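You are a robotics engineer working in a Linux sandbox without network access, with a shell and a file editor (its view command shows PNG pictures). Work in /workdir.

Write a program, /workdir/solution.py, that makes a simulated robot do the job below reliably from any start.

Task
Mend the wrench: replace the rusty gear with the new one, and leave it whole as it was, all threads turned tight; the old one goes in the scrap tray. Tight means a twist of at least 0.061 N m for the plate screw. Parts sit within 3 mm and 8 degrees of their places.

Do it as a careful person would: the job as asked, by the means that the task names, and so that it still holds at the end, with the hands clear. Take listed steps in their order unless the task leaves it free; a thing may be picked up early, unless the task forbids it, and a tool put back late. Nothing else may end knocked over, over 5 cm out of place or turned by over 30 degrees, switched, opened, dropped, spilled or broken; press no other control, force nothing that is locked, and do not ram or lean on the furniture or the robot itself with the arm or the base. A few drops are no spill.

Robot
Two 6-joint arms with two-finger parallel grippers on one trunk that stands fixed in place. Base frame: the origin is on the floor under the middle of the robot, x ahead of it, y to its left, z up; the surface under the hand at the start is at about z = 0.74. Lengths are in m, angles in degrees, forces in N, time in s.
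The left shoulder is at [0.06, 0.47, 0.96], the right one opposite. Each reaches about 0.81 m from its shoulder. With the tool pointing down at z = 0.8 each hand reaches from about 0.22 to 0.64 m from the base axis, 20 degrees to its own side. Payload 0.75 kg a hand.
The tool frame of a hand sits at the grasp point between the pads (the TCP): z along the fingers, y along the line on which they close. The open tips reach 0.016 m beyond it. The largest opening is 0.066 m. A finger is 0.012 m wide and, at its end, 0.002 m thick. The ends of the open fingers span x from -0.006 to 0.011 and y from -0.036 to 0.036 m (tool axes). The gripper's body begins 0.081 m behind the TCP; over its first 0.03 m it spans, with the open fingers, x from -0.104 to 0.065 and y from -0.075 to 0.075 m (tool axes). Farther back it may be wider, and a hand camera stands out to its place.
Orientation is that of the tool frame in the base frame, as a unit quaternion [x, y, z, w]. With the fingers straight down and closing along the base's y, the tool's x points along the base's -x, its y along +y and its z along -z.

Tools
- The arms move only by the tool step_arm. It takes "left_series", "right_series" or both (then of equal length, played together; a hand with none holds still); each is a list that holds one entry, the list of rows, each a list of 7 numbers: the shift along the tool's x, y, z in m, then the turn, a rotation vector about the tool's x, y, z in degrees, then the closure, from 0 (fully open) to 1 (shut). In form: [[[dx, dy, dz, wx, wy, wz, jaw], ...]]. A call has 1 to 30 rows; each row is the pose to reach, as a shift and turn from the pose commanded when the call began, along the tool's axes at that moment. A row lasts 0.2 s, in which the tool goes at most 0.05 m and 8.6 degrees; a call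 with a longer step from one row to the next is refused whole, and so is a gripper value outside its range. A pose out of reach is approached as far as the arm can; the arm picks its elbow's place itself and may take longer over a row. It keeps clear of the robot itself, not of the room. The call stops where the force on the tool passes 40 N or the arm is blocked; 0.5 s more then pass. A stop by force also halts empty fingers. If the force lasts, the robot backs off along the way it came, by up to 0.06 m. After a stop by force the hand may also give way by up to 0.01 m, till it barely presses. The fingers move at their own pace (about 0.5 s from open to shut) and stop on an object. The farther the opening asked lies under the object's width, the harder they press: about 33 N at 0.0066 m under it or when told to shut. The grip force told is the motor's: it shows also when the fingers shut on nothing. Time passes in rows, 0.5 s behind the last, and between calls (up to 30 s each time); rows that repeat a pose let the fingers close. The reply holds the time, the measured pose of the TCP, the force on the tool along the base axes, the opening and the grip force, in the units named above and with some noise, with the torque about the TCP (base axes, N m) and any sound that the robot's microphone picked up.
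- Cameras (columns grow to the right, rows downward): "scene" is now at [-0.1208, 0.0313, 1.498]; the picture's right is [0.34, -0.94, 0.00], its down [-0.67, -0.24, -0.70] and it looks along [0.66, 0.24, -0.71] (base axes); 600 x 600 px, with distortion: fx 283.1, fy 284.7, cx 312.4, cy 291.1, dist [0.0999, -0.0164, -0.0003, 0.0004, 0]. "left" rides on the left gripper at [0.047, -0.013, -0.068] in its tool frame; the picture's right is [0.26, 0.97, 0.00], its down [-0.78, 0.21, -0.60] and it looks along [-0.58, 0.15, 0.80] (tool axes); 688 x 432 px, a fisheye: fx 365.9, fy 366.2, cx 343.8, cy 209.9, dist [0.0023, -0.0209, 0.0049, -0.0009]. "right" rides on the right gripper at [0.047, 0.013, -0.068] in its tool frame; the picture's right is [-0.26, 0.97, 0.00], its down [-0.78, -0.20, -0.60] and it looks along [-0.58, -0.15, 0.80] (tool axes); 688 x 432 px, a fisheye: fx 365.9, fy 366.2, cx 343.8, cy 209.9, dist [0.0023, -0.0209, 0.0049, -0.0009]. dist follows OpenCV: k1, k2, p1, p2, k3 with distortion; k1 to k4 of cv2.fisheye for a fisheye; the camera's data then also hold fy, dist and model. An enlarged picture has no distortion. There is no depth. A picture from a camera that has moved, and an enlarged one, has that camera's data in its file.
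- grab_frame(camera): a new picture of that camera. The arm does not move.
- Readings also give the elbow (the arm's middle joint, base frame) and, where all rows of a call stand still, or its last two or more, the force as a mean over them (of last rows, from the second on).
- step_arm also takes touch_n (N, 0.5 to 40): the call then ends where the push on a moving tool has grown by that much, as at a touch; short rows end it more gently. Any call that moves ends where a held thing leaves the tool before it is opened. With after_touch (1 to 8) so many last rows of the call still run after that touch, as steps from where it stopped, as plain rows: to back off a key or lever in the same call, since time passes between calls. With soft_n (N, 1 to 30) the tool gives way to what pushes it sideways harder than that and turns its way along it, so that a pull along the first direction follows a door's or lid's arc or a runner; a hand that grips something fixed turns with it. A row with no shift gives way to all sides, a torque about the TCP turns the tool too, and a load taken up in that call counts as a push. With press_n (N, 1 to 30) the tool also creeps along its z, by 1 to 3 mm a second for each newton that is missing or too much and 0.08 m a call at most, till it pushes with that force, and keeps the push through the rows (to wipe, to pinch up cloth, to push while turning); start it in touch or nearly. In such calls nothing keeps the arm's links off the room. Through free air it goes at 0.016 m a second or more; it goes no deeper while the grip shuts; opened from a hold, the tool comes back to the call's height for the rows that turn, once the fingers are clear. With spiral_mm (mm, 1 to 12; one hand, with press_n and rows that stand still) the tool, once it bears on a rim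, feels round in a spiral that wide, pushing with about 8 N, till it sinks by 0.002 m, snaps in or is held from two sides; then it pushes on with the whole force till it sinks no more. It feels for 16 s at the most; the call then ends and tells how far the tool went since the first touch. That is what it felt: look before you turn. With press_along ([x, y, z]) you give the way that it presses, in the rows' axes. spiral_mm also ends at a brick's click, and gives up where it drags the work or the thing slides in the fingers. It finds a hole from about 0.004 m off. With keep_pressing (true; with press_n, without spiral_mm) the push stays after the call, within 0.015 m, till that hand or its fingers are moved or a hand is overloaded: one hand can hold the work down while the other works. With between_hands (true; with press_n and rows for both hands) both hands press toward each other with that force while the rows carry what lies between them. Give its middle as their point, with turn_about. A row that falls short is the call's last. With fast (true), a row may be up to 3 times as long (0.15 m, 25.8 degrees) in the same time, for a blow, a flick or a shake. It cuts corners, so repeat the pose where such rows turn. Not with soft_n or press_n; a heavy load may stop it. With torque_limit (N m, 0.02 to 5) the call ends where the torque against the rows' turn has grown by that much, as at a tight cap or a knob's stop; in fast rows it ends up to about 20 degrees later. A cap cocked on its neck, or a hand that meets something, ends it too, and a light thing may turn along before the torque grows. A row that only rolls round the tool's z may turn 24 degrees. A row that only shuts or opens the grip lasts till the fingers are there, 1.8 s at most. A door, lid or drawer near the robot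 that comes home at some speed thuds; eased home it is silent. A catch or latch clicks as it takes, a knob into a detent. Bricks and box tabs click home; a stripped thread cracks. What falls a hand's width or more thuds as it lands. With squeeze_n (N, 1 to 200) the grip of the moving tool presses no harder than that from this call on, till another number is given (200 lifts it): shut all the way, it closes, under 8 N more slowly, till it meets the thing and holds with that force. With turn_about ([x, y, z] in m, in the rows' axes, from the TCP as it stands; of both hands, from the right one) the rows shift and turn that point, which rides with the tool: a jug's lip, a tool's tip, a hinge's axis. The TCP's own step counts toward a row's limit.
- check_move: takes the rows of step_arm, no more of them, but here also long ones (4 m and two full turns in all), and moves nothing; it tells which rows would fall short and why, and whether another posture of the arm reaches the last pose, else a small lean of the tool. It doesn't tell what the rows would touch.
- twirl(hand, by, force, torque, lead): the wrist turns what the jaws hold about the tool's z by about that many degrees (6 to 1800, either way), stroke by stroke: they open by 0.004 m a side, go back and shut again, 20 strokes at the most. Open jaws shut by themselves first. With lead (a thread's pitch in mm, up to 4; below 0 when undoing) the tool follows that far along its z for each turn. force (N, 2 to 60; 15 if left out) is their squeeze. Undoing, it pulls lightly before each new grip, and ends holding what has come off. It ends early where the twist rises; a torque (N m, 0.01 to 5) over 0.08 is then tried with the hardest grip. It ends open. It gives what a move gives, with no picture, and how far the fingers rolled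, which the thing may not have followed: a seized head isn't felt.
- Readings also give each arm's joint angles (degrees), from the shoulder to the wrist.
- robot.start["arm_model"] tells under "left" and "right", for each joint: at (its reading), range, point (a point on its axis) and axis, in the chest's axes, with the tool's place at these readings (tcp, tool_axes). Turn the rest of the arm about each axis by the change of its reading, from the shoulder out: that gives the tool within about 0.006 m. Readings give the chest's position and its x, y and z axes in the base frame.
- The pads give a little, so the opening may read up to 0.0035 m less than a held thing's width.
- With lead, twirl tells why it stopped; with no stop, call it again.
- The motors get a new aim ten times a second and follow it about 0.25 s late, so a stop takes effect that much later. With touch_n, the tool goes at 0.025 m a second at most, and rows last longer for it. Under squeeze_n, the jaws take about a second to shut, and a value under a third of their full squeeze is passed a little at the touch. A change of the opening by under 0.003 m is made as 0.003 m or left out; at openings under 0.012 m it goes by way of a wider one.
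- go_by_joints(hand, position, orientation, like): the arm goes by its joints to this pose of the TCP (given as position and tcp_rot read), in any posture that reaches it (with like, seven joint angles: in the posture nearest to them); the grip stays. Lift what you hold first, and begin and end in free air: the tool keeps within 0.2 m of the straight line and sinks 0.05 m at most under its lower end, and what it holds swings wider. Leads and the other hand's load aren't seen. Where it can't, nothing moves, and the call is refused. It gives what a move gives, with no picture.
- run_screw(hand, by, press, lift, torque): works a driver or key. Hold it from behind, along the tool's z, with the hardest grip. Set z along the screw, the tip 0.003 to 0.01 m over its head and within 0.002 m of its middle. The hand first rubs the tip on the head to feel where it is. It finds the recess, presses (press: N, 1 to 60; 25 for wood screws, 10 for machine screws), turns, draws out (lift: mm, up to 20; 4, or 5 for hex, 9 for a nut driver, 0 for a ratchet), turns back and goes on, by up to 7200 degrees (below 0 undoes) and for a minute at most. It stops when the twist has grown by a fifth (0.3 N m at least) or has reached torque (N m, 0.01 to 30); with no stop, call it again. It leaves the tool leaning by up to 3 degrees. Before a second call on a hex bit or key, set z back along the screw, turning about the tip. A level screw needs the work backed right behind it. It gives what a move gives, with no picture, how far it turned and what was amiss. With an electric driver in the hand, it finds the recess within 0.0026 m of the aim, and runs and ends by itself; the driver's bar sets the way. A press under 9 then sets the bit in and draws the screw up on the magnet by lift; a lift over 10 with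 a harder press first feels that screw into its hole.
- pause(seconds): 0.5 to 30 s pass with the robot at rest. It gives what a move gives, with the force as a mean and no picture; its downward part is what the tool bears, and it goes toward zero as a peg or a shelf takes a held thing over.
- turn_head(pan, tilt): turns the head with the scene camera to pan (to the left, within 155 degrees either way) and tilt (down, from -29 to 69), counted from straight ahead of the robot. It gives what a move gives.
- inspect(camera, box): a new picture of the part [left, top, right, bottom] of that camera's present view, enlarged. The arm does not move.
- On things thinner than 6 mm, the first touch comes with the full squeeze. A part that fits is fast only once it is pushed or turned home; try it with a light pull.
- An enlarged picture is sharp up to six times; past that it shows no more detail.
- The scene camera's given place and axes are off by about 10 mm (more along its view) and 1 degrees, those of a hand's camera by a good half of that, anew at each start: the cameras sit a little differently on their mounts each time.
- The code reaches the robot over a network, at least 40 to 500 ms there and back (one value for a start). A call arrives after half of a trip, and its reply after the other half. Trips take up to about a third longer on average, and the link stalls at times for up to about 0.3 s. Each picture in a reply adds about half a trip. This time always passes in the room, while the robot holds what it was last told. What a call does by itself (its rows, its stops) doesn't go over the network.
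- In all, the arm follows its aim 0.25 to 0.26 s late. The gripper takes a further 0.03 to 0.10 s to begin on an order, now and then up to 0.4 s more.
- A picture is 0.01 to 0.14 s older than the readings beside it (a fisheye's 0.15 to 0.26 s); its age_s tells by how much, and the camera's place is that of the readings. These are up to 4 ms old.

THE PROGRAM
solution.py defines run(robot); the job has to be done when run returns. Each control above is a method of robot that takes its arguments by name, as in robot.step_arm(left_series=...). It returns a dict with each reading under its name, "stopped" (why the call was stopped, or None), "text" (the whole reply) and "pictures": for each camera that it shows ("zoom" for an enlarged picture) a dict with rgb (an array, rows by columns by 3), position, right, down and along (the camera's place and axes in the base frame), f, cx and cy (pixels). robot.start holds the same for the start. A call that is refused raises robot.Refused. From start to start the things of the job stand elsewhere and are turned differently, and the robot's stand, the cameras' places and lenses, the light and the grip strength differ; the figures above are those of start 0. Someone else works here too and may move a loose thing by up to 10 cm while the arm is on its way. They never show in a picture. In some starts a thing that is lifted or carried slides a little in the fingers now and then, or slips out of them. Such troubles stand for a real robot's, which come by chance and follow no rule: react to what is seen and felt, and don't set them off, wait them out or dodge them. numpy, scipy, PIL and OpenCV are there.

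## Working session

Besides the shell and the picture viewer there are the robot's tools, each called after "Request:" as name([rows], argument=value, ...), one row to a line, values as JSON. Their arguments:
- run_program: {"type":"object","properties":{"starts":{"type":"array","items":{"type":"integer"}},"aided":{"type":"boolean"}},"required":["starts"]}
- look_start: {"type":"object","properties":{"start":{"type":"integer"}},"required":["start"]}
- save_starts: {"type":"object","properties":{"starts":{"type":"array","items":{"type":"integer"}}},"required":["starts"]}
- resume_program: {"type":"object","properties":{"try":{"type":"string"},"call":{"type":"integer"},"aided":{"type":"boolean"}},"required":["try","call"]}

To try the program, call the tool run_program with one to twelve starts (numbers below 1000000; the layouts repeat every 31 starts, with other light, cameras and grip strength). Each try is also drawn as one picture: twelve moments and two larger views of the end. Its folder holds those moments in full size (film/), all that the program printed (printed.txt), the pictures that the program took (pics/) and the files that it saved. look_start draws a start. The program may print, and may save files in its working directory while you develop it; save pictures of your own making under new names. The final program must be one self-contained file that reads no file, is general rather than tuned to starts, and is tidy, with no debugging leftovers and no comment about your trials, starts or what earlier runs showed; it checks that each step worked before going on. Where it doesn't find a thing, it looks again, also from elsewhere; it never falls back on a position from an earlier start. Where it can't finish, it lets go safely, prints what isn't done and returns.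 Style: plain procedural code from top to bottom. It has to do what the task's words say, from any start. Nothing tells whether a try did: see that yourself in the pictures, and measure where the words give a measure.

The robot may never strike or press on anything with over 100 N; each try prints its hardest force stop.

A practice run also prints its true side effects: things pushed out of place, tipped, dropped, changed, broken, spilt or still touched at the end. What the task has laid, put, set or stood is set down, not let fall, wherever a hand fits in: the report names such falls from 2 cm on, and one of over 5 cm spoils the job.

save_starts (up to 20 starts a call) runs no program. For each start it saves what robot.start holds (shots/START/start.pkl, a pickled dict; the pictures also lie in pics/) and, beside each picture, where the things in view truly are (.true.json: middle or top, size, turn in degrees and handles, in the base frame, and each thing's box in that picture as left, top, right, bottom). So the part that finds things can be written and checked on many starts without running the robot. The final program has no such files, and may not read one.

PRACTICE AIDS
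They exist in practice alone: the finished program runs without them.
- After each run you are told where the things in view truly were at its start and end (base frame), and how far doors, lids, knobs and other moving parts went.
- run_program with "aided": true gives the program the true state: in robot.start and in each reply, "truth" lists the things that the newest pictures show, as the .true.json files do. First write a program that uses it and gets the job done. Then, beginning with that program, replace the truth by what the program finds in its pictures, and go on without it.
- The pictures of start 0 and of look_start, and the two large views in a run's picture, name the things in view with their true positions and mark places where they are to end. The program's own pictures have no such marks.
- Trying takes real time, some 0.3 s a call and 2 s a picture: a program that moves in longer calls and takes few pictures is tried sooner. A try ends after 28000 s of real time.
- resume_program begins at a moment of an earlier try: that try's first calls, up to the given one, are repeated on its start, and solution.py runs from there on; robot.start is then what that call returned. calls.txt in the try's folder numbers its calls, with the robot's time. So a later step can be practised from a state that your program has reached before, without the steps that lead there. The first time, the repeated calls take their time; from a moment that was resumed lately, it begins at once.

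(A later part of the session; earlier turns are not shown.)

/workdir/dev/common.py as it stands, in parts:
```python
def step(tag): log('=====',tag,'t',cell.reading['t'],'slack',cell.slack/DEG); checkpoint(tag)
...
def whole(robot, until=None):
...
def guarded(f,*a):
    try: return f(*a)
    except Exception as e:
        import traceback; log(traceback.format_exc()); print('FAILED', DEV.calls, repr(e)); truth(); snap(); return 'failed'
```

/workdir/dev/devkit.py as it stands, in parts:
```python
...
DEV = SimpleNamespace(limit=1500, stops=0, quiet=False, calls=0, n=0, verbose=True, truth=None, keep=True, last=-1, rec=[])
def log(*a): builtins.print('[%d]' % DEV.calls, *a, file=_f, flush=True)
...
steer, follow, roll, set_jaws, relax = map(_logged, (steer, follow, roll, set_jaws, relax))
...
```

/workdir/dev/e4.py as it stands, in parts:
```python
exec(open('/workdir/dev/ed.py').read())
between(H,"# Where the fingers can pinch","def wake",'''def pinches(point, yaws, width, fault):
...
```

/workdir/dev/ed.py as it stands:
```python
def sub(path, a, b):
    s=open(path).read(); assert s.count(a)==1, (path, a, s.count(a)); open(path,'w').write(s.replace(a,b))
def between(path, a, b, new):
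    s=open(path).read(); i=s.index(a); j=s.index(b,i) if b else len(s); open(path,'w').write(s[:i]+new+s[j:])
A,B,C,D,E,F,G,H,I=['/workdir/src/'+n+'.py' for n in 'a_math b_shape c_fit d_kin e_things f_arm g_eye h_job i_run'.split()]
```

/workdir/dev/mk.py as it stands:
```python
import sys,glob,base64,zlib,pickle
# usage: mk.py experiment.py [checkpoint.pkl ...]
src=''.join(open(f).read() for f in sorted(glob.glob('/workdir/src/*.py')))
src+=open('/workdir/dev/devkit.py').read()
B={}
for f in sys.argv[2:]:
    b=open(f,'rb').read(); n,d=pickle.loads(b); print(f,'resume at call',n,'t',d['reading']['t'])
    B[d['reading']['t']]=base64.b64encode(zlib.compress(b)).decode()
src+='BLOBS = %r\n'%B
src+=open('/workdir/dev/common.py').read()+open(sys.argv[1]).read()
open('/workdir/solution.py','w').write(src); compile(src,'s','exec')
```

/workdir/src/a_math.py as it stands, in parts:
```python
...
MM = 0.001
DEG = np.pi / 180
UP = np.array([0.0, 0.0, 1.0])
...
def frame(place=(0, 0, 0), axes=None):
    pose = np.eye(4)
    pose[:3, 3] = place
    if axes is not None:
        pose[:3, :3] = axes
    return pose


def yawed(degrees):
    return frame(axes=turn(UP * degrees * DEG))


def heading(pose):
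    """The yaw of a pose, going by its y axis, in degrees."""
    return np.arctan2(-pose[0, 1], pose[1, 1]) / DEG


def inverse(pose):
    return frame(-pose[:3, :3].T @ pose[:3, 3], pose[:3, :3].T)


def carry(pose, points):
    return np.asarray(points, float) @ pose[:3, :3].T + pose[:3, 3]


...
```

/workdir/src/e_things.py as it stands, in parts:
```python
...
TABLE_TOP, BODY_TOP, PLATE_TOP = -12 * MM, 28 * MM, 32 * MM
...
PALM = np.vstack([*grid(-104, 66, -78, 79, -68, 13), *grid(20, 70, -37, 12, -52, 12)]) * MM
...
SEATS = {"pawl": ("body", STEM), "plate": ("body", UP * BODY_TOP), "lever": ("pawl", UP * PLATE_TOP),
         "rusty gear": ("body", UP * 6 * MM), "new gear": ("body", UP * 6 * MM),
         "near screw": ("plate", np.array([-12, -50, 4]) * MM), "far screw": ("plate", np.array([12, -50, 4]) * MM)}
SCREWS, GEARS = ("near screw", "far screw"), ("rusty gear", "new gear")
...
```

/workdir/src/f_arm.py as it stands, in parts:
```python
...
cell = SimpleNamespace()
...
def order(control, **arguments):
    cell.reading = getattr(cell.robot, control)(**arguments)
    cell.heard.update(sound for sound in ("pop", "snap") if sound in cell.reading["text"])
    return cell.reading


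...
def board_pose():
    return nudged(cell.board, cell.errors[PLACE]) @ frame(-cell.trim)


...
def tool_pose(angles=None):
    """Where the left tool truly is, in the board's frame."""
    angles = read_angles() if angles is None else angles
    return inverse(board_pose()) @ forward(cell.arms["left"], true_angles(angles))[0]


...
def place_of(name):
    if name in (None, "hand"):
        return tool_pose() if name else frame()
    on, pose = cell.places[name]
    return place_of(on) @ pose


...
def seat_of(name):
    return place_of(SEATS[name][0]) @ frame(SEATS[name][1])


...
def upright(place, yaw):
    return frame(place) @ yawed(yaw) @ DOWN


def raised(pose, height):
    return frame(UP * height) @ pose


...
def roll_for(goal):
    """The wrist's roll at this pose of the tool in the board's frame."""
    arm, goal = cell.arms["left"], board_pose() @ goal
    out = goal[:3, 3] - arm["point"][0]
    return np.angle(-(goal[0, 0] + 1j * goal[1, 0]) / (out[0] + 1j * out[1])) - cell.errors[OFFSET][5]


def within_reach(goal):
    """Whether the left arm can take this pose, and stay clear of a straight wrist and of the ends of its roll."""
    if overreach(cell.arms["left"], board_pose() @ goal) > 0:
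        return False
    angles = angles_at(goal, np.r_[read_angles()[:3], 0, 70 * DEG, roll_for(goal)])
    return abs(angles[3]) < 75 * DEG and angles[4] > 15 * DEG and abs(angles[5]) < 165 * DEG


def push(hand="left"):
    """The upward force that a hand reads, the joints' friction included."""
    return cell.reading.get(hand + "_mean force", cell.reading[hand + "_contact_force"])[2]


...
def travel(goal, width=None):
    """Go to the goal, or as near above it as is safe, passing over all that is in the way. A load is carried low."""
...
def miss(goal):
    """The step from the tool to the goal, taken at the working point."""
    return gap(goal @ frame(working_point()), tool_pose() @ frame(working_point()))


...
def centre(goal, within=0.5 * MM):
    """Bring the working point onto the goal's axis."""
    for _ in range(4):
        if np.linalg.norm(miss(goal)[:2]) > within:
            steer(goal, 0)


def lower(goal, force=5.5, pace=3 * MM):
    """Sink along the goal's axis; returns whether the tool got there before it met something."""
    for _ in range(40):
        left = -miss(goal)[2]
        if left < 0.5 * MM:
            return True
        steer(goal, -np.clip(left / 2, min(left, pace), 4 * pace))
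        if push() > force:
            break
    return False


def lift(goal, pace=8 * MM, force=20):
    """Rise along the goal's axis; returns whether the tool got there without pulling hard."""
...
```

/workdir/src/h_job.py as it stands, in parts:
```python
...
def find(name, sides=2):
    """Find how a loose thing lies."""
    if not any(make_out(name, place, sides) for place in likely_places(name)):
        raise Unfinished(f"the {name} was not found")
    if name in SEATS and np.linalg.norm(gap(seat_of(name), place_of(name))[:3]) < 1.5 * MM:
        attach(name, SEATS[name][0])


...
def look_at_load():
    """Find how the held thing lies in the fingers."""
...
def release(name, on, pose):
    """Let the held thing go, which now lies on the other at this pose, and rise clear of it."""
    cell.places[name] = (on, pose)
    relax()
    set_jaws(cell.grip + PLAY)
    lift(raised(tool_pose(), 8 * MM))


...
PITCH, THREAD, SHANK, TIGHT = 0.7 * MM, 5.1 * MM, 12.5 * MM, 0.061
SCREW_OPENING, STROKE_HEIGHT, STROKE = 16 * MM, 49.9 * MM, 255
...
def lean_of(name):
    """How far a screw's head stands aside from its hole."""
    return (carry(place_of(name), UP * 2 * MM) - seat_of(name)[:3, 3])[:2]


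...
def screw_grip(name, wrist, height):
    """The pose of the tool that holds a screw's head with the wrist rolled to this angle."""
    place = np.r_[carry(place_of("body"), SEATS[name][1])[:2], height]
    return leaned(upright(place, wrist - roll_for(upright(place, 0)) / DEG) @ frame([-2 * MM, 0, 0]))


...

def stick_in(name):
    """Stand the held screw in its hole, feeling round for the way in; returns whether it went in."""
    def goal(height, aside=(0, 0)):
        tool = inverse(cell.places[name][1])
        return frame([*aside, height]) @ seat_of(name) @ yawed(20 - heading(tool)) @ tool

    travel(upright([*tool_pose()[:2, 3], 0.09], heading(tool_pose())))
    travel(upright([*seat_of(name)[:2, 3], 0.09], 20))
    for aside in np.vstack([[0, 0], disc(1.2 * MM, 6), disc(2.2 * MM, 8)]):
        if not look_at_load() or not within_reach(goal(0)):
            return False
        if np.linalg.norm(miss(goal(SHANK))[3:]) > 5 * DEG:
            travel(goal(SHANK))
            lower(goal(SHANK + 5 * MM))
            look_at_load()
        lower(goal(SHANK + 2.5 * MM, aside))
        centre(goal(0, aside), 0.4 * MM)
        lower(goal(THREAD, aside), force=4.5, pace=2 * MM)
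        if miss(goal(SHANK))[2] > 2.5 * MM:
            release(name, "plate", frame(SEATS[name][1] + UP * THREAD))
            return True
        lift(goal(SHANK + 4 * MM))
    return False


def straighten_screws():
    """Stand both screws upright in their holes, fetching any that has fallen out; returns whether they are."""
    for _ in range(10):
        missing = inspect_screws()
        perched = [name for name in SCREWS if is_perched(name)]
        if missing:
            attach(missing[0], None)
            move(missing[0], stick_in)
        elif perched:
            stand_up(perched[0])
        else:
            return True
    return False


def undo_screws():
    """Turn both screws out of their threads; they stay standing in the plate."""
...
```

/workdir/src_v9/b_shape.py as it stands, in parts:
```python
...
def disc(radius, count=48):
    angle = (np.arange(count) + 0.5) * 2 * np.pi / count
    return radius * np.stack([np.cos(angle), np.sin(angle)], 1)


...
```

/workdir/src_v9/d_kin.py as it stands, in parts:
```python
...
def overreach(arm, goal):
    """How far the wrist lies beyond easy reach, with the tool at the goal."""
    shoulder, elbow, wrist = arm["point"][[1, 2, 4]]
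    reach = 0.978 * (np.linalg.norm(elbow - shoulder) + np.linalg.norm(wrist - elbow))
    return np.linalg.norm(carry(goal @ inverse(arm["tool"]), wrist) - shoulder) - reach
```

```bash
cd /workdir; cat > /tmp/e5.py <<'E'
exec(open('/workdir/dev/ed.py').read())
sub(F,'''    """Whether the left arm can take this pose, and stay clear of a straight wrist and of the ends of its roll."""
    if overreach(cell.arms["left"], board_pose() @ goal) > 0:
        return False
''','''    """Whether the left arm can take this pose, clear of the trunk, of a straight wrist and of the ends of its roll."""
    pose = board_pose() @ goal
    if overreach(cell.arms["left"], pose) > 0 or carry(pose, PALM - 0.09 * UP)[:, 0].min() < 0.15:
        return False
''')
sub(F,'''        if push() > force:
            break''','''        if push() > force or "out of reach" in cell.reading["text"]:
            break''')
between(H,'def stick_in','def straighten_screws','''def stick_in(name):
    """Stand the held screw in its hole, feeling round for the way in; returns whether it went in."""
    def goal(height, aside=(0, 0)):
        hole = (seat_of(name)[:3, 3] + carry(place_of("body"), SEATS[name][1] + UP * BODY_TOP)) / 2
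        tool = inverse(cell.places[name][1])
        return frame(hole + [*aside, height]) @ yawed(20 - heading(tool)) @ tool

    travel(upright([*tool_pose()[:2, 3], 0.06], heading(tool_pose())))
    travel(upright([*seat_of(name)[:2, 3], 0.08], 20))
    if not look_at_load() or not within_reach(goal(SHANK)):
        return False
    travel(goal(SHANK))
    for attempt, aside in enumerate(np.vstack([[0, 0], [0, 0], disc(0.9 * MM, 5), disc(1.8 * MM, 8)])):
        lower(goal(SHANK + 4 * MM, aside), force=7)
        if not look_at_load():
            return False
        centre(goal(0, aside), 0.4 * MM)
        for height in (SHANK - 2 * MM, THREAD, THREAD):
            lower(goal(height, aside), force=6, pace=2 * MM)
            centre(goal(0, aside), 0.4 * MM)
        if miss(goal(SHANK))[2] > (5.3 if attempt < 7 else 2.5) * MM:
            release(name, "plate", frame(SEATS[name][1] + UP * THREAD))
            return True
        lift(goal(SHANK + 3 * MM))
    return False


''')
E
python3 /tmp/e5.py; cat >> dev/common.py <<'E'
def pluck(name, height):
    goal=screw_grip(name,60,54*MM); travel(raised(goal,16*MM),SCREW_OPENING); centre(goal,MM); lower(goal,pace=2.5*MM); centre(goal); set_jaws(0)
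    T=tool_pose(); lift(raised(T,height*MM),pace=min(height,16)*MM/2); return T
def perch(name, draw):
    T=pluck(name,3.7); a=draw.uniform(0,7); centre(frame([1.6*MM*np.cos(a),1.6*MM*np.sin(a),0])@T); set_jaws(SCREW_OPENING); log('PERCH',name)
def throw(name, draw):
    T=pluck(name,14); xy=[(draw.uniform(-100,-10),draw.uniform(60,200)),(draw.uniform(-100,-45),draw.uniform(-40,60)),(draw.uniform(-20,70),draw.uniform(-20,130)),(draw.uniform(-8,8),draw.uniform(-45,-35))][draw.integers(4)]
    travel(upright([xy[0]*MM,xy[1]*MM,.07],0)); set_jaws(SCREW_OPENING); log('SLIP',name,np.round(xy)); order('pause',seconds=1)
E
cat > dev/x32.py <<'E'
DEV.variant=0
def stand_up(name):
    lean = lean_of(name); V=DEV.variant
    log('>> stand_up',name,'V%d'%V,(lean/MM).round(1))
    wrist = (roll_for(upright(seat_of(name)[:3, 3], np.arctan2(lean[1], lean[0]) / DEG + 90)) / DEG + 90) % 180 - 90
    goal = screw_grip(name, wrist, 55 * MM)
    travel(raised(goal, 16 * MM), SCREW_OPENING + 2 * np.linalg.norm(lean))
    centre(goal, MM)
    lower(goal, pace=2.5 * MM)
    centre(goal)
    roll(0, 9*MM if V==1 else 0, squeeze_n=3)
    if V==2:
        roll(0, 0, squeeze_n=200); centre(goal,.3*MM); lower(raised(tool_pose(), -2*MM), pace=2*MM); relax()
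    roll(0, SCREW_OPENING, squeeze_n=200)
def run(robot):
    if not whole(robot,'lever'): return
    draw=np.random.default_rng(int(robot.start['left_position'][1]*1e5)%1000+int(cell.reading['t']*10)); DEV.limit=1700
    def trials():
        undo_screws(); find('tray',1); find('new gear',1); step('undone')
        while DEV.calls<1250:
            for DEV.variant in draw.permutation(3):
                for name in SCREWS: perch(name,draw)
                straighten_screws()
            throw(SCREWS[draw.integers(2)],draw); step('thrown%d'%DEV.calls); straighten_screws(); step('back%d'%DEV.calls)
    guarded(trials)
E
python3 dev/mk.py dev/x32.py
```

```text
(no output)
```

Request:
run_program(starts=[124,125,128,129,131,132,134,137], aided=true)

```text
start 124: the program ran to its end; ended at 1379 s after 862 calls; force stops 2, the hardest at 40 N; side effects: none; picture: runs/045_start124/film.png
truly, at the start (base frame, m): gear middle [0.333, 0.223, 0.779], turned 147.0 degrees; ratchet cover plate middle [0.415, 0.07, 0.786], turned -90.0 degrees; plate screw middle [0.403, 0.038, 0.78], turned -90.0 degrees; plate screw middle [0.427, 0.038, 0.78], turned -90.0 degrees; red reversing lever middle [0.415, 0.05, 0.791], turned -90.0 degrees; rusty gear middle [0.415, 0.088, 0.785], turned -90.0 degrees; scrap tray top [0.49, 0.303, 0.756], turned -90.0 degrees; scrap tray middle [0.49, 0.303, 0.766], turned -90.0 degrees; wrench body middle [0.415, -0.031, 0.766], turned -90.0 degrees; yellow t-handle hex key middle [0.47, -0.277, 0.811], turned -90.0 degrees; blue work board middle [0.45, 0.018, 0.767], turned -90.0 degrees; wrench leaflet middle [0.773, 0.076, 0.873], turned -82.0 degrees
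truly, at the end (base frame, m): ratchet pawl middle [0.415, 0.068, 0.785], turned -92.0 degrees; gear middle [0.332, 0.225, 0.779], turned 147.0 degrees; ratchet cover plate middle [0.415, 0.078, 0.795], turned -91.0 degrees; plate screw middle [0.403, 0.047, 0.793], turned -153.0 degrees; plate screw middle [0.426, 0.046, 0.794], turned 38.0 degrees; red reversing lever middle [0.345, 0.009, 0.758], turned -90.0 degrees; rusty gear middle [0.415, 0.096, 0.795], turned -90.0 degrees; scrap tray top [0.489, 0.305, 0.756], turned -90.0 degrees; wrench body middle [0.415, -0.022, 0.771], turned -90.0 degrees; blue work board middle [0.449, 0.02, 0.767], turned -90.0 degrees; yellow t-handle hex key middle [0.469, -0.275, 0.811], turned -90.0 degrees; scrap tray middle [0.489, 0.305, 0.766], turned -90.0 degrees; wrench leaflet middle [0.773, 0.076, 0.873], turned -82.0 degrees
FAILED 860 Unfinished('the plate is not on the wrench')

start 125: the program ran to its end; ended at 1918 s after 1219 calls; force stops 0; side effects: none; picture: runs/045_start125/film.png
truly, at the start (base frame, m): gear middle [0.458, 0.058, 0.779], turned 154.0 degrees; ratchet cover plate middle [0.365, 0.07, 0.786], turned -90.0 degrees; plate screw middle [0.353, 0.038, 0.78], turned -90.0 degrees; plate screw middle [0.377, 0.038, 0.78], turned -90.0 degrees; red reversing lever middle [0.365, 0.05, 0.791], turned -90.0 degrees; rusty gear middle [0.365, 0.088, 0.785], turned -90.0 degrees; scrap tray top [0.44, 0.303, 0.756], turned -90.0 degrees; scrap tray middle [0.44, 0.303, 0.766], turned -90.0 degrees; wrench body middle [0.365, -0.031, 0.766], turned -90.0 degrees; yellow t-handle hex key middle [0.42, -0.277, 0.811], turned -90.0 degrees; blue work board middle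 [0.4, 0.018, 0.767], turned -90.0 degrees; wrench leaflet middle [0.74, 0.138, 0.873], turned -96.0 degrees
truly, at the end (base frame, m): gear middle [0.458, 0.058, 0.779], turned 154.0 degrees; ratchet cover plate middle [0.365, 0.071, 0.786], turned -91.0 degrees; plate screw middle [0.352, 0.039, 0.785], turned -145.0 degrees; plate screw middle [0.299, 0.135, 0.755], turned -55.0 degrees; rusty gear middle [0.365, 0.088, 0.785], turned -90.0 degrees; scrap tray top [0.44, 0.303, 0.756], turned -90.0 degrees; wrench body middle [0.364, -0.03, 0.766], turned -90.0 degrees; blue work board middle [0.4, 0.018, 0.767], turned -90.0 degrees; scrap tray middle [0.44, 0.303, 0.766], turned -90.0 degrees; yellow t-handle hex key middle [0.42, -0.277, 0.811], turned -90.0 degrees; wrench leaflet middle [0.74, 0.138, 0.873], turned -96.0 degrees
FAILED 1217 Unfinished('the far screw could not be moved')

start 128: the program ran to its end; ended at 1279 s after 759 calls; force stops 0; side effects: none; picture: runs/045_start128/film.png
truly, at the start (base frame, m): gear middle [0.552, 0.105, 0.779], turned -72.0 degrees; ratchet cover plate middle [0.465, 0.07, 0.786], turned -90.0 degrees; plate screw middle [0.453, 0.038, 0.78], turned -90.0 degrees; red reversing lever middle [0.465, 0.05, 0.791], turned -90.0 degrees; rusty gear middle [0.465, 0.088, 0.785], turned -90.0 degrees; scrap tray top [0.54, 0.303, 0.756], turned -90.0 degrees; scrap tray middle [0.54, 0.303, 0.766], turned -90.0 degrees; wrench body middle [0.465, -0.031, 0.766], turned -90.0 degrees; blue work board middle [0.5, 0.018, 0.767], turned -90.0 degrees; yellow t-handle hex key middle [0.52, -0.277, 0.811], turned -90.0 degrees
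truly, at the end (base frame, m): ratchet pawl middle [0.464, 0.06, 0.776], turned -90.0 degrees; gear middle [0.552, 0.105, 0.779], turned -72.0 degrees; ratchet cover plate middle [0.465, 0.071, 0.786], turned -90.0 degrees; plate screw middle [0.452, 0.039, 0.785], turned 165.0 degrees; plate screw middle [0.503, 0.05, 0.755], turned 16.0 degrees; red reversing lever middle [0.396, 0.008, 0.758], turned -90.0 degrees; rusty gear middle [0.465, 0.089, 0.785], turned -90.0 degrees; scrap tray top [0.54, 0.303, 0.756], turned -90.0 degrees; wrench body middle [0.464, -0.03, 0.766], turned -90.0 degrees; blue work board middle [0.5, 0.018, 0.767], turned -90.0 degrees; scrap tray middle [0.54, 0.303, 0.766], turned -90.0 degrees; wrench leaflet middle [0.779, 0.105, 0.873], turned -90.0 degrees; yellow t-handle hex key middle [0.52, -0.277, 0.811], turned -90.0 degrees
FAILED 757 Unfinished('the far screw lies where the fingers cannot grip it')

start 129: the program ran to its end; ended at 1527 s after 994 calls; force stops 0; side effects: none; picture: runs/045_start129/film.png
truly, at the start (base frame, m): gear middle [0.388, 0.222, 0.779], turned -143.0 degrees; ratchet cover plate middle [0.415, 0.07, 0.786], turned -90.0 degrees; plate screw middle [0.403, 0.038, 0.78], turned -90.0 degrees; plate screw middle [0.427, 0.038, 0.78], turned -90.0 degrees; red reversing lever middle [0.415, 0.05, 0.791], turned -90.0 degrees; rusty gear middle [0.415, 0.088, 0.785], turned -90.0 degrees; scrap tray top [0.49, 0.303, 0.756], turned -90.0 degrees; wrench body middle [0.415, -0.031, 0.766], turned -90.0 degrees; blue work board middle [0.45, 0.018, 0.767], turned -90.0 degrees; yellow t-handle hex key middle [0.47, -0.277, 0.811], turned -90.0 degrees; scrap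 tray middle [0.49, 0.303, 0.766], turned -90.0 degrees
truly, at the end (base frame, m): ratchet pawl middle [0.416, 0.06, 0.776], turned -90.0 degrees; gear middle [0.388, 0.222, 0.779], turned -143.0 degrees; ratchet cover plate middle [0.415, 0.07, 0.786], turned -90.0 degrees; plate screw middle [0.35, 0.133, 0.755], turned 82.0 degrees; plate screw middle [0.424, 0.038, 0.787], turned 171.0 degrees; red reversing lever middle [0.343, 0.006, 0.758], turned -82.0 degrees; rusty gear middle [0.415, 0.088, 0.785], turned -90.0 degrees; wrench body middle [0.415, -0.03, 0.766], turned -90.0 degrees; blue work board middle [0.45, 0.018, 0.767], turned -90.0 degrees; scrap tray middle [0.49, 0.303, 0.766], turned -90.0 degrees; yellow t-handle hex key middle [0.47, -0.277, 0.811], turned -90.0 degrees; wrench leaflet middle [0.771, 0.125, 0.873], turned -92.0 degrees
FAILED 992 Unfinished('the near screw could not be moved')

start 131: the program ran to its end; ended at 1510 s after 891 calls; force stops 0; side effects: none; picture: runs/045_start131/film.png
truly, at the start (base frame, m): gear middle [0.517, 0.173, 0.779], turned 28.0 degrees; ratchet cover plate middle [0.465, 0.07, 0.786], turned -90.0 degrees; plate screw middle [0.453, 0.038, 0.78], turned -90.0 degrees; red reversing lever middle [0.465, 0.05, 0.791], turned -90.0 degrees; rusty gear middle [0.465, 0.088, 0.785], turned -90.0 degrees; scrap tray top [0.54, 0.303, 0.756], turned -90.0 degrees; wrench body middle [0.465, -0.031, 0.766], turned -90.0 degrees; blue work board middle [0.5, 0.018, 0.767], turned -90.0 degrees; yellow t-handle hex key middle [0.52, -0.277, 0.811], turned -90.0 degrees; scrap tray middle [0.54, 0.303, 0.766], turned -90.0 degrees
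truly, at the end (base frame, m): ratchet pawl middle [0.466, 0.059, 0.776], turned -90.0 degrees; gear middle [0.517, 0.173, 0.779], turned 28.0 degrees; ratchet cover plate middle [0.465, 0.07, 0.786], turned -89.0 degrees; plate screw middle [0.452, 0.037, 0.787], turned 158.0 degrees; plate screw middle [0.487, -0.004, 0.755], turned 132.0 degrees; red reversing lever middle [0.397, 0.009, 0.758], turned -90.0 degrees; rusty gear middle [0.465, 0.088, 0.785], turned -91.0 degrees; scrap tray top [0.54, 0.303, 0.756], turned -90.0 degrees; wrench body middle [0.465, -0.03, 0.766], turned -90.0 degrees; blue work board middle [0.5, 0.018, 0.767], turned -90.0 degrees; scrap tray middle [0.54, 0.303, 0.766], turned -90.0 degrees; yellow t-handle hex key middle [0.521, -0.277, 0.811], turned -90.0 degrees; wrench leaflet middle [0.817, 0.072, 0.873], turned -78.0 degrees
FAILED 889 Unfinished('the far screw lies where the fingers cannot grip it')

start 132: the program ran to its end; ended at 819 s after 430 calls; force stops 0; side effects: none; picture: runs/045_start132/film.png
truly, at the start (base frame, m): gear middle [0.277, 0.077, 0.779], turned -113.0 degrees; ratchet cover plate middle [0.365, 0.07, 0.786], turned -90.0 degrees; plate screw middle [0.353, 0.038, 0.78], turned -90.0 degrees; plate screw middle [0.377, 0.038, 0.78], turned -90.0 degrees; red reversing lever middle [0.365, 0.05, 0.791], turned -90.0 degrees; rusty gear middle [0.365, 0.088, 0.785], turned -90.0 degrees; scrap tray top [0.44, 0.303, 0.756], turned -90.0 degrees; scrap tray middle [0.44, 0.303, 0.766], turned -90.0 degrees; wrench body middle [0.365, -0.031, 0.766], turned -90.0 degrees; yellow t-handle hex key middle [0.42, -0.277, 0.811], turned -90.0 degrees; blue work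 board middle [0.4, 0.018, 0.767], turned -90.0 degrees; wrench leaflet middle [0.726, 0.123, 0.873], turned -83.0 degrees
truly, at the end (base frame, m): ratchet pawl middle [0.366, 0.059, 0.776], turned -90.0 degrees; gear middle [0.277, 0.077, 0.779], turned -113.0 degrees; ratchet cover plate middle [0.365, 0.071, 0.786], turned -90.0 degrees; plate screw middle [0.303, 0.036, 0.755], turned -48.0 degrees; plate screw middle [0.377, 0.039, 0.785], turned 54.0 degrees; red reversing lever middle [0.297, 0.006, 0.758], turned -89.0 degrees; rusty gear middle [0.365, 0.088, 0.785], turned -90.0 degrees; scrap tray top [0.44, 0.303, 0.756], turned -90.0 degrees; wrench body middle [0.366, -0.03, 0.766], turned -90.0 degrees; blue work board middle [0.4, 0.018, 0.767], turned -90.0 degrees; yellow t-handle hex key middle [0.42, -0.277, 0.811], turned -90.0 degrees; wrench leaflet middle [0.726, 0.123, 0.873], turned -83.0 degrees; scrap tray middle [0.44, 0.303, 0.766], turned -90.0 degrees
FAILED 428 Unfinished('the near screw was not found')

start 134: the program ran to its end; ended at 795 s after 508 calls; force stops 0; side effects: none; picture: runs/045_start134/film.png
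truly, at the start (base frame, m): gear middle [0.551, 0.071, 0.779], turned 65.0 degrees; ratchet cover plate middle [0.465, 0.07, 0.786], turned -90.0 degrees; plate screw middle [0.453, 0.038, 0.78], turned -90.0 degrees; plate screw middle [0.477, 0.038, 0.78], turned -90.0 degrees; red reversing lever middle [0.465, 0.05, 0.791], turned -90.0 degrees; rusty gear middle [0.465, 0.088, 0.785], turned -90.0 degrees; scrap tray top [0.54, 0.303, 0.756], turned -90.0 degrees; wrench body middle [0.465, -0.031, 0.766], turned -90.0 degrees; yellow t-handle hex key middle [0.52, -0.277, 0.811], turned -90.0 degrees; blue work board middle [0.5, 0.018, 0.767], turned -90.0 degrees; scrap tray middle [0.54, 0.303, 0.766], turned -90.0 degrees
truly, at the end (base frame, m): ratchet pawl middle [0.465, 0.06, 0.776], turned -90.0 degrees; gear middle [0.551, 0.071, 0.779], turned 65.0 degrees; ratchet cover plate middle [0.465, 0.07, 0.786], turned -90.0 degrees; plate screw middle [0.438, 0.034, 0.76], turned -63.0 degrees; plate screw middle [0.477, 0.039, 0.785], turned 19.0 degrees; red reversing lever middle [0.396, 0.008, 0.758], turned -90.0 degrees; rusty gear middle [0.465, 0.088, 0.785], turned -90.0 degrees; scrap tray top [0.54, 0.303, 0.756], turned -90.0 degrees; wrench body middle [0.465, -0.03, 0.766], turned -90.0 degrees; blue work board middle [0.5, 0.018, 0.767], turned -90.0 degrees; scrap tray middle [0.54, 0.303, 0.766], turned -90.0 degrees; yellow t-handle hex key middle [0.52, -0.277, 0.811], turned -90.0 degrees; wrench leaflet middle [0.815, 0.096, 0.873], turned -85.0 degrees
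FAILED 506 Unfinished('the near screw lies where the fingers cannot grip it')

start 137: the program ran to its end; ended at 675 s after 426 calls; force stops 0; side effects: none; picture: runs/045_start137/film.png
truly, at the start (base frame, m): gear middle [0.387, 0.147, 0.779], turned -130.0 degrees; ratchet cover plate middle [0.465, 0.07, 0.786], turned -90.0 degrees; plate screw middle [0.453, 0.038, 0.78], turned -90.0 degrees; plate screw middle [0.477, 0.038, 0.78], turned -90.0 degrees; red reversing lever middle [0.465, 0.05, 0.791], turned -90.0 degrees; rusty gear middle [0.465, 0.088, 0.785], turned -90.0 degrees; scrap tray top [0.54, 0.303, 0.756], turned -90.0 degrees; wrench body middle [0.465, -0.031, 0.766], turned -90.0 degrees; scrap tray middle [0.54, 0.303, 0.766], turned -90.0 degrees; yellow t-handle hex key middle [0.52, -0.277, 0.811], turned -90.0 degrees; blue work board middle [0.5, 0.018, 0.767], turned -90.0 degrees
truly, at the end (base frame, m): ratchet pawl middle [0.465, 0.059, 0.776], turned -90.0 degrees; gear middle [0.387, 0.147, 0.779], turned -130.0 degrees; ratchet cover plate middle [0.465, 0.07, 0.786], turned -89.0 degrees; plate screw middle [0.452, 0.041, 0.787], turned 35.0 degrees; plate screw middle [0.49, 0.006, 0.755], turned -13.0 degrees; red reversing lever middle [0.396, 0.009, 0.758], turned -89.0 degrees; rusty gear middle [0.465, 0.088, 0.785], turned -90.0 degrees; scrap tray top [0.54, 0.303, 0.756], turned -90.0 degrees; wrench body middle [0.465, -0.03, 0.766], turned -90.0 degrees; blue work board middle [0.5, 0.018, 0.767], turned -90.0 degrees; scrap tray middle [0.54, 0.303, 0.766], turned -90.0 degrees; yellow t-handle hex key middle [0.52, -0.277, 0.811], turned -90.0 degrees; wrench leaflet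 middle [0.805, 0.135, 0.873], turned -94.0 degrees
FAILED 424 Unfinished('the far screw lies where the fingers cannot grip it')
```

```bash
cd /workdir && ls && wc -l src/*.py && ls tries 2>/dev/null | tail -20; cat dev/x32.py
```

```text
dev
pics
runs
shots
solution.py
src
src_v1
src_v2
src_v3
src_v4
src_v5
src_v6
src_v7
src_v8
src_v9
start0
  100 src/a_math.py
  114 src/b_shape.py
  170 src/c_fit.py
   45 src/d_kin.py
   71 src/e_things.py
  388 src/f_arm.py
  287 src/g_eye.py
  573 src/h_job.py
   41 src/i_run.py
 1789 total
DEV.variant=0
def stand_up(name):
    lean = lean_of(name); V=DEV.variant
    log('>> stand_up',name,'V%d'%V,(lean/MM).round(1))
    wrist = (roll_for(upright(seat_of(name)[:3, 3], np.arctan2(lean[1], lean[0]) / DEG + 90)) / DEG + 90) % 180 - 90
    goal = screw_grip(name, wrist, 55 * MM)
    travel(raised(goal, 16 * MM), SCREW_OPENING + 2 * np.linalg.norm(lean))
    centre(goal, MM)
    lower(goal, pace=2.5 * MM)
    centre(goal)
    roll(0, 9*MM if V==1 else 0, squeeze_n=3)
    if V==2:
        roll(0, 0, squeeze_n=200); centre(goal,.3*MM); lower(raised(tool_pose(), -2*MM), pace=2*MM); relax()
    roll(0, SCREW_OPENING, squeeze_n=200)
def run(robot):
    if not whole(robot,'lever'): return
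    draw=np.random.default_rng(int(robot.start['left_position'][1]*1e5)%1000+int(cell.reading['t']*10)); DEV.limit=1700
    def trials():
        undo_screws(); find('tray',1); find('new gear',1); step('undone')
        while DEV.calls<1250:
            for DEV.variant in draw.permutation(3):
                for name in SCREWS: perch(name,draw)
                straighten_screws()
            throw(SCREWS[draw.integers(2)],draw); step('thrown%d'%DEV.calls); straighten_screws(); step('back%d'%DEV.calls)
    guarded(trials)
```

```bash
cd /workdir && cat dev/common.py; cat dev/lg.sh dev/st.sh
```

```text
def step(tag): log('=====',tag,'t',cell.reading['t'],'slack',cell.slack/DEG); checkpoint(tag)
TAGS=['survey','lever','plate','rusty','gear','covered','tight','done','check']
def whole(robot, until=None):
    first=0
    if BLOBS:
        restore(robot); first=TAGS.index(cell.step)+1
    else: wake(Spy(robot))
    try:
        for cell.step,(_,f,*a) in list(zip(TAGS,[('',survey)]+STEPS))[first:TAGS.index(until)+1 if until else None]:
            globals()[f.__name__](*[globals()[x.__name__] if callable(x) else x for x in a]); step(cell.step)
        if not until: withdraw()
        return True
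    except Exception as e:
        import traceback; log(traceback.format_exc()); print('FAILED in', cell.step, repr(e)); truth(); snap()
    pickle.dump(DEV.rec, open('rec.pkl', 'wb'))

def true_of(name, cam='left'):
    key={'lever':'red reversing lever','plate':'ratchet cover plate','new gear':'gear','rusty gear':'rusty gear'}[name]
    T=cell.robot.grab_frame(camera=cam).get('truth') or []
    return next((t for t in T if t['name']==key), None)
def let_slip(name, at, heading, height=70):
    """Carry the held thing over `at` (mm) along heading, and let it go there."""
    d=np.array([np.cos(heading*DEG),np.sin(heading*DEG),0]); P=place_of(name).copy()
    low=min(carry(place_of(n),corners_of(n))[:,2].min() for n in cell.places if bottom_of(n)=='hand')
    T=frame(np.r_[np.array(at)*MM-P[:2,3],height*MM-low])@tool_pose()
    travel(frame(-.04*d)@T) if height>=70 else glide(frame(-.04*d)@T)
    centre(frame(-.04*d)@T,2*MM)
    C=cell.command['left']; v=C[:3,:3].T@board_pose()[:3,:3]@d
    jaw=1-(opening()+5*MM)/WIDEST
    rows=[[*map(float,v*.022*(i+1)),0,0,0,1.0 if i<2 else jaw] for i in range(4)]
    order('step_arm',left_series=[rows]); cell.command['left']=C@frame(v*.088); cell.jaw['left']=jaw
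    log('SLIP',name,at,heading)
def record(name,tag,place):
    views=[]
    for yaw in (0,-90,-170,90):
        view_from(yaw,place,.07 if name=='plate' else .06); views.append(cell.views)
    T=cell.robot.grab_frame(camera='left').get('truth')
    pickle.dump(dict(name=name,views=views,truth=T,cell={k:v for k,v in vars(cell).items() if k not in ('robot','pictures','views','overview')}),open(f'drop_{tag}.pkl','wb'))
DEV.slip=None
_play=play
def play(hand, rows, end, **o):
    if hand=='left' and held() and DEV.slip is not None and not o:
        name=held(); T=tool_pose(); P=[(T@frame(r[:3],turn(np.array(r[3:])*DEG))@cell.places[name][1])[:3,3] for r in rows]
        if DEV.origin is None: DEV.origin=place_of(name)[:3,3]
        far=[np.linalg.norm((p-DEV.origin)[:2]) if DEV.slip>0 else p[2]-DEV.origin[2] for p in P]
        k=next((i for i,d in enumerate(far) if d>abs(DEV.slip)*MM),None)
        if k is not None and cell.jaw['right']==0:
            DEV.slip=None; log('SLIP',name,(P[k]/MM).round())
            jaw=1-(opening()+5*MM)/WIDEST; R=[list(map(float,r)) for r in (list(rows)+[rows[-1]]*3)[:k+3]]
            order('step_arm',left_series=[[[*r,1.0 if i<=k else jaw] for i,r in enumerate(R)]+[[*R[-1],jaw]]+[[*R[-1],1.0]]*2])
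            cell.command['left']=cell.command['left']@frame(R[-1][:3],turn(np.array(R[-1][3:])*DEG)); state('slipped')
            if opening()<cell.grip-4*MM: raise Dropped
            return None
    return _play(hand, rows, end, **o)
def trial(name, put, slip):
    DEV.slip,DEV.origin=slip,None; DEV.limit=DEV.calls+500; DEV.stops=0
    try:
        scrap_gear() if put=='scrap' else move(name,globals()[put])
        step('%s_%s_%d'%(name.split()[0],put,DEV.calls)); return True
    except Exception as e:
        import traceback; log(traceback.format_exc()); print('FAILED', name, put, slip, DEV.calls, repr(e)); snap(); checkpoint('fail_%d'%DEV.calls)
        if held(): raise
def rejoin(robot, calls):
    """Carry on from a moment that has no checkpoint of its own."""
    restore(robot); DEV.calls=calls; DEV.limit=calls+900; cell.reading=robot.start; cell.jaw['left']=1-min(opening()/WIDEST,1); cell.trim=np.zeros(3)
    r=order('step_arm',left_series=[[[0,0,-.01,0,0,0,cell.jaw['left']],[.01,0,-.02,0,0,0,cell.jaw['left']],[-.01,0,-.01,0,0,0,cell.jaw['left']]]],touch_n=.5)
    assert r['stopped']; cell.command['left']=read_pose(); cell.slack*=0
def guarded(f,*a):
    try: return f(*a)
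    except Exception as e:
        import traceback; log(traceback.format_exc()); print('FAILED', DEV.calls, repr(e)); truth(); snap(); return 'failed'
def pluck(name, height):
    goal=screw_grip(name,60,54*MM); travel(raised(goal,16*MM),SCREW_OPENING); centre(goal,MM); lower(goal,pace=2.5*MM); centre(goal); set_jaws(0)
    T=tool_pose(); lift(raised(T,height*MM),pace=min(height,16)*MM/2); return T
def perch(name, draw):
    T=pluck(name,3.7); a=draw.uniform(0,7); centre(frame([1.6*MM*np.cos(a),1.6*MM*np.sin(a),0])@T); set_jaws(SCREW_OPENING); log('PERCH',name)
def throw(name, draw):
    T=pluck(name,14); xy=[(draw.uniform(-100,-10),draw.uniform(60,200)),(draw.uniform(-100,-45),draw.uniform(-40,60)),(draw.uniform(-20,70),draw.uniform(-20,130)),(draw.uniform(-8,8),draw.uniform(-45,-35))][draw.integers(4)]
    travel(upright([xy[0]*MM,xy[1]*MM,.07],0)); set_jaws(SCREW_OPENING); log('SLIP',name,np.round(xy)); order('pause',seconds=1)
awk -v a=$2 -v b=$3 '{n=substr($1,2)+0} n>=a && n<=b' /workdir/runs/$1/log.txt | grep -a -v -E "out of reach|body on None|>> (stance|patches|socket|grips)|<< patches" | sed -E 's/lag \[[^]]*\] //; s/ T \[[^]]*\]//; s/ sd \[.*//; s/cam \[[^]]*\]//; s/ +/ /g; s/ t [0-9.]+//; s/array//g; s/np.float64//g' | cut -c1-${4:-150}
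for d in /workdir/runs/$1_start*; do r=$(basename $d); echo -n "$r: "; python3 /workdir/dev/sm.py $r | tr -d '\n' | sed -E 's/ (tray|NEW|OLD|plate|lever)<[^>]*>//g; s/ [A-Za-z]+\?(<[^>]*>)?/?/g; s/ (near|far)<([^,]*),[^>]*>/ \2/g; s/ hand<[^>]*>/h/g; s/ \[[0-9]+\](release|pull_off|find_ball|park|scrap)\([A-Za-z]*\)//g; s/ =[a-z]+ t[0-9.]+/ |/g; s/ F1[0-9]//g; s/drive_home//g; s/take//g; s/ STOP\[slip\]X/S/g'; echo; done
```

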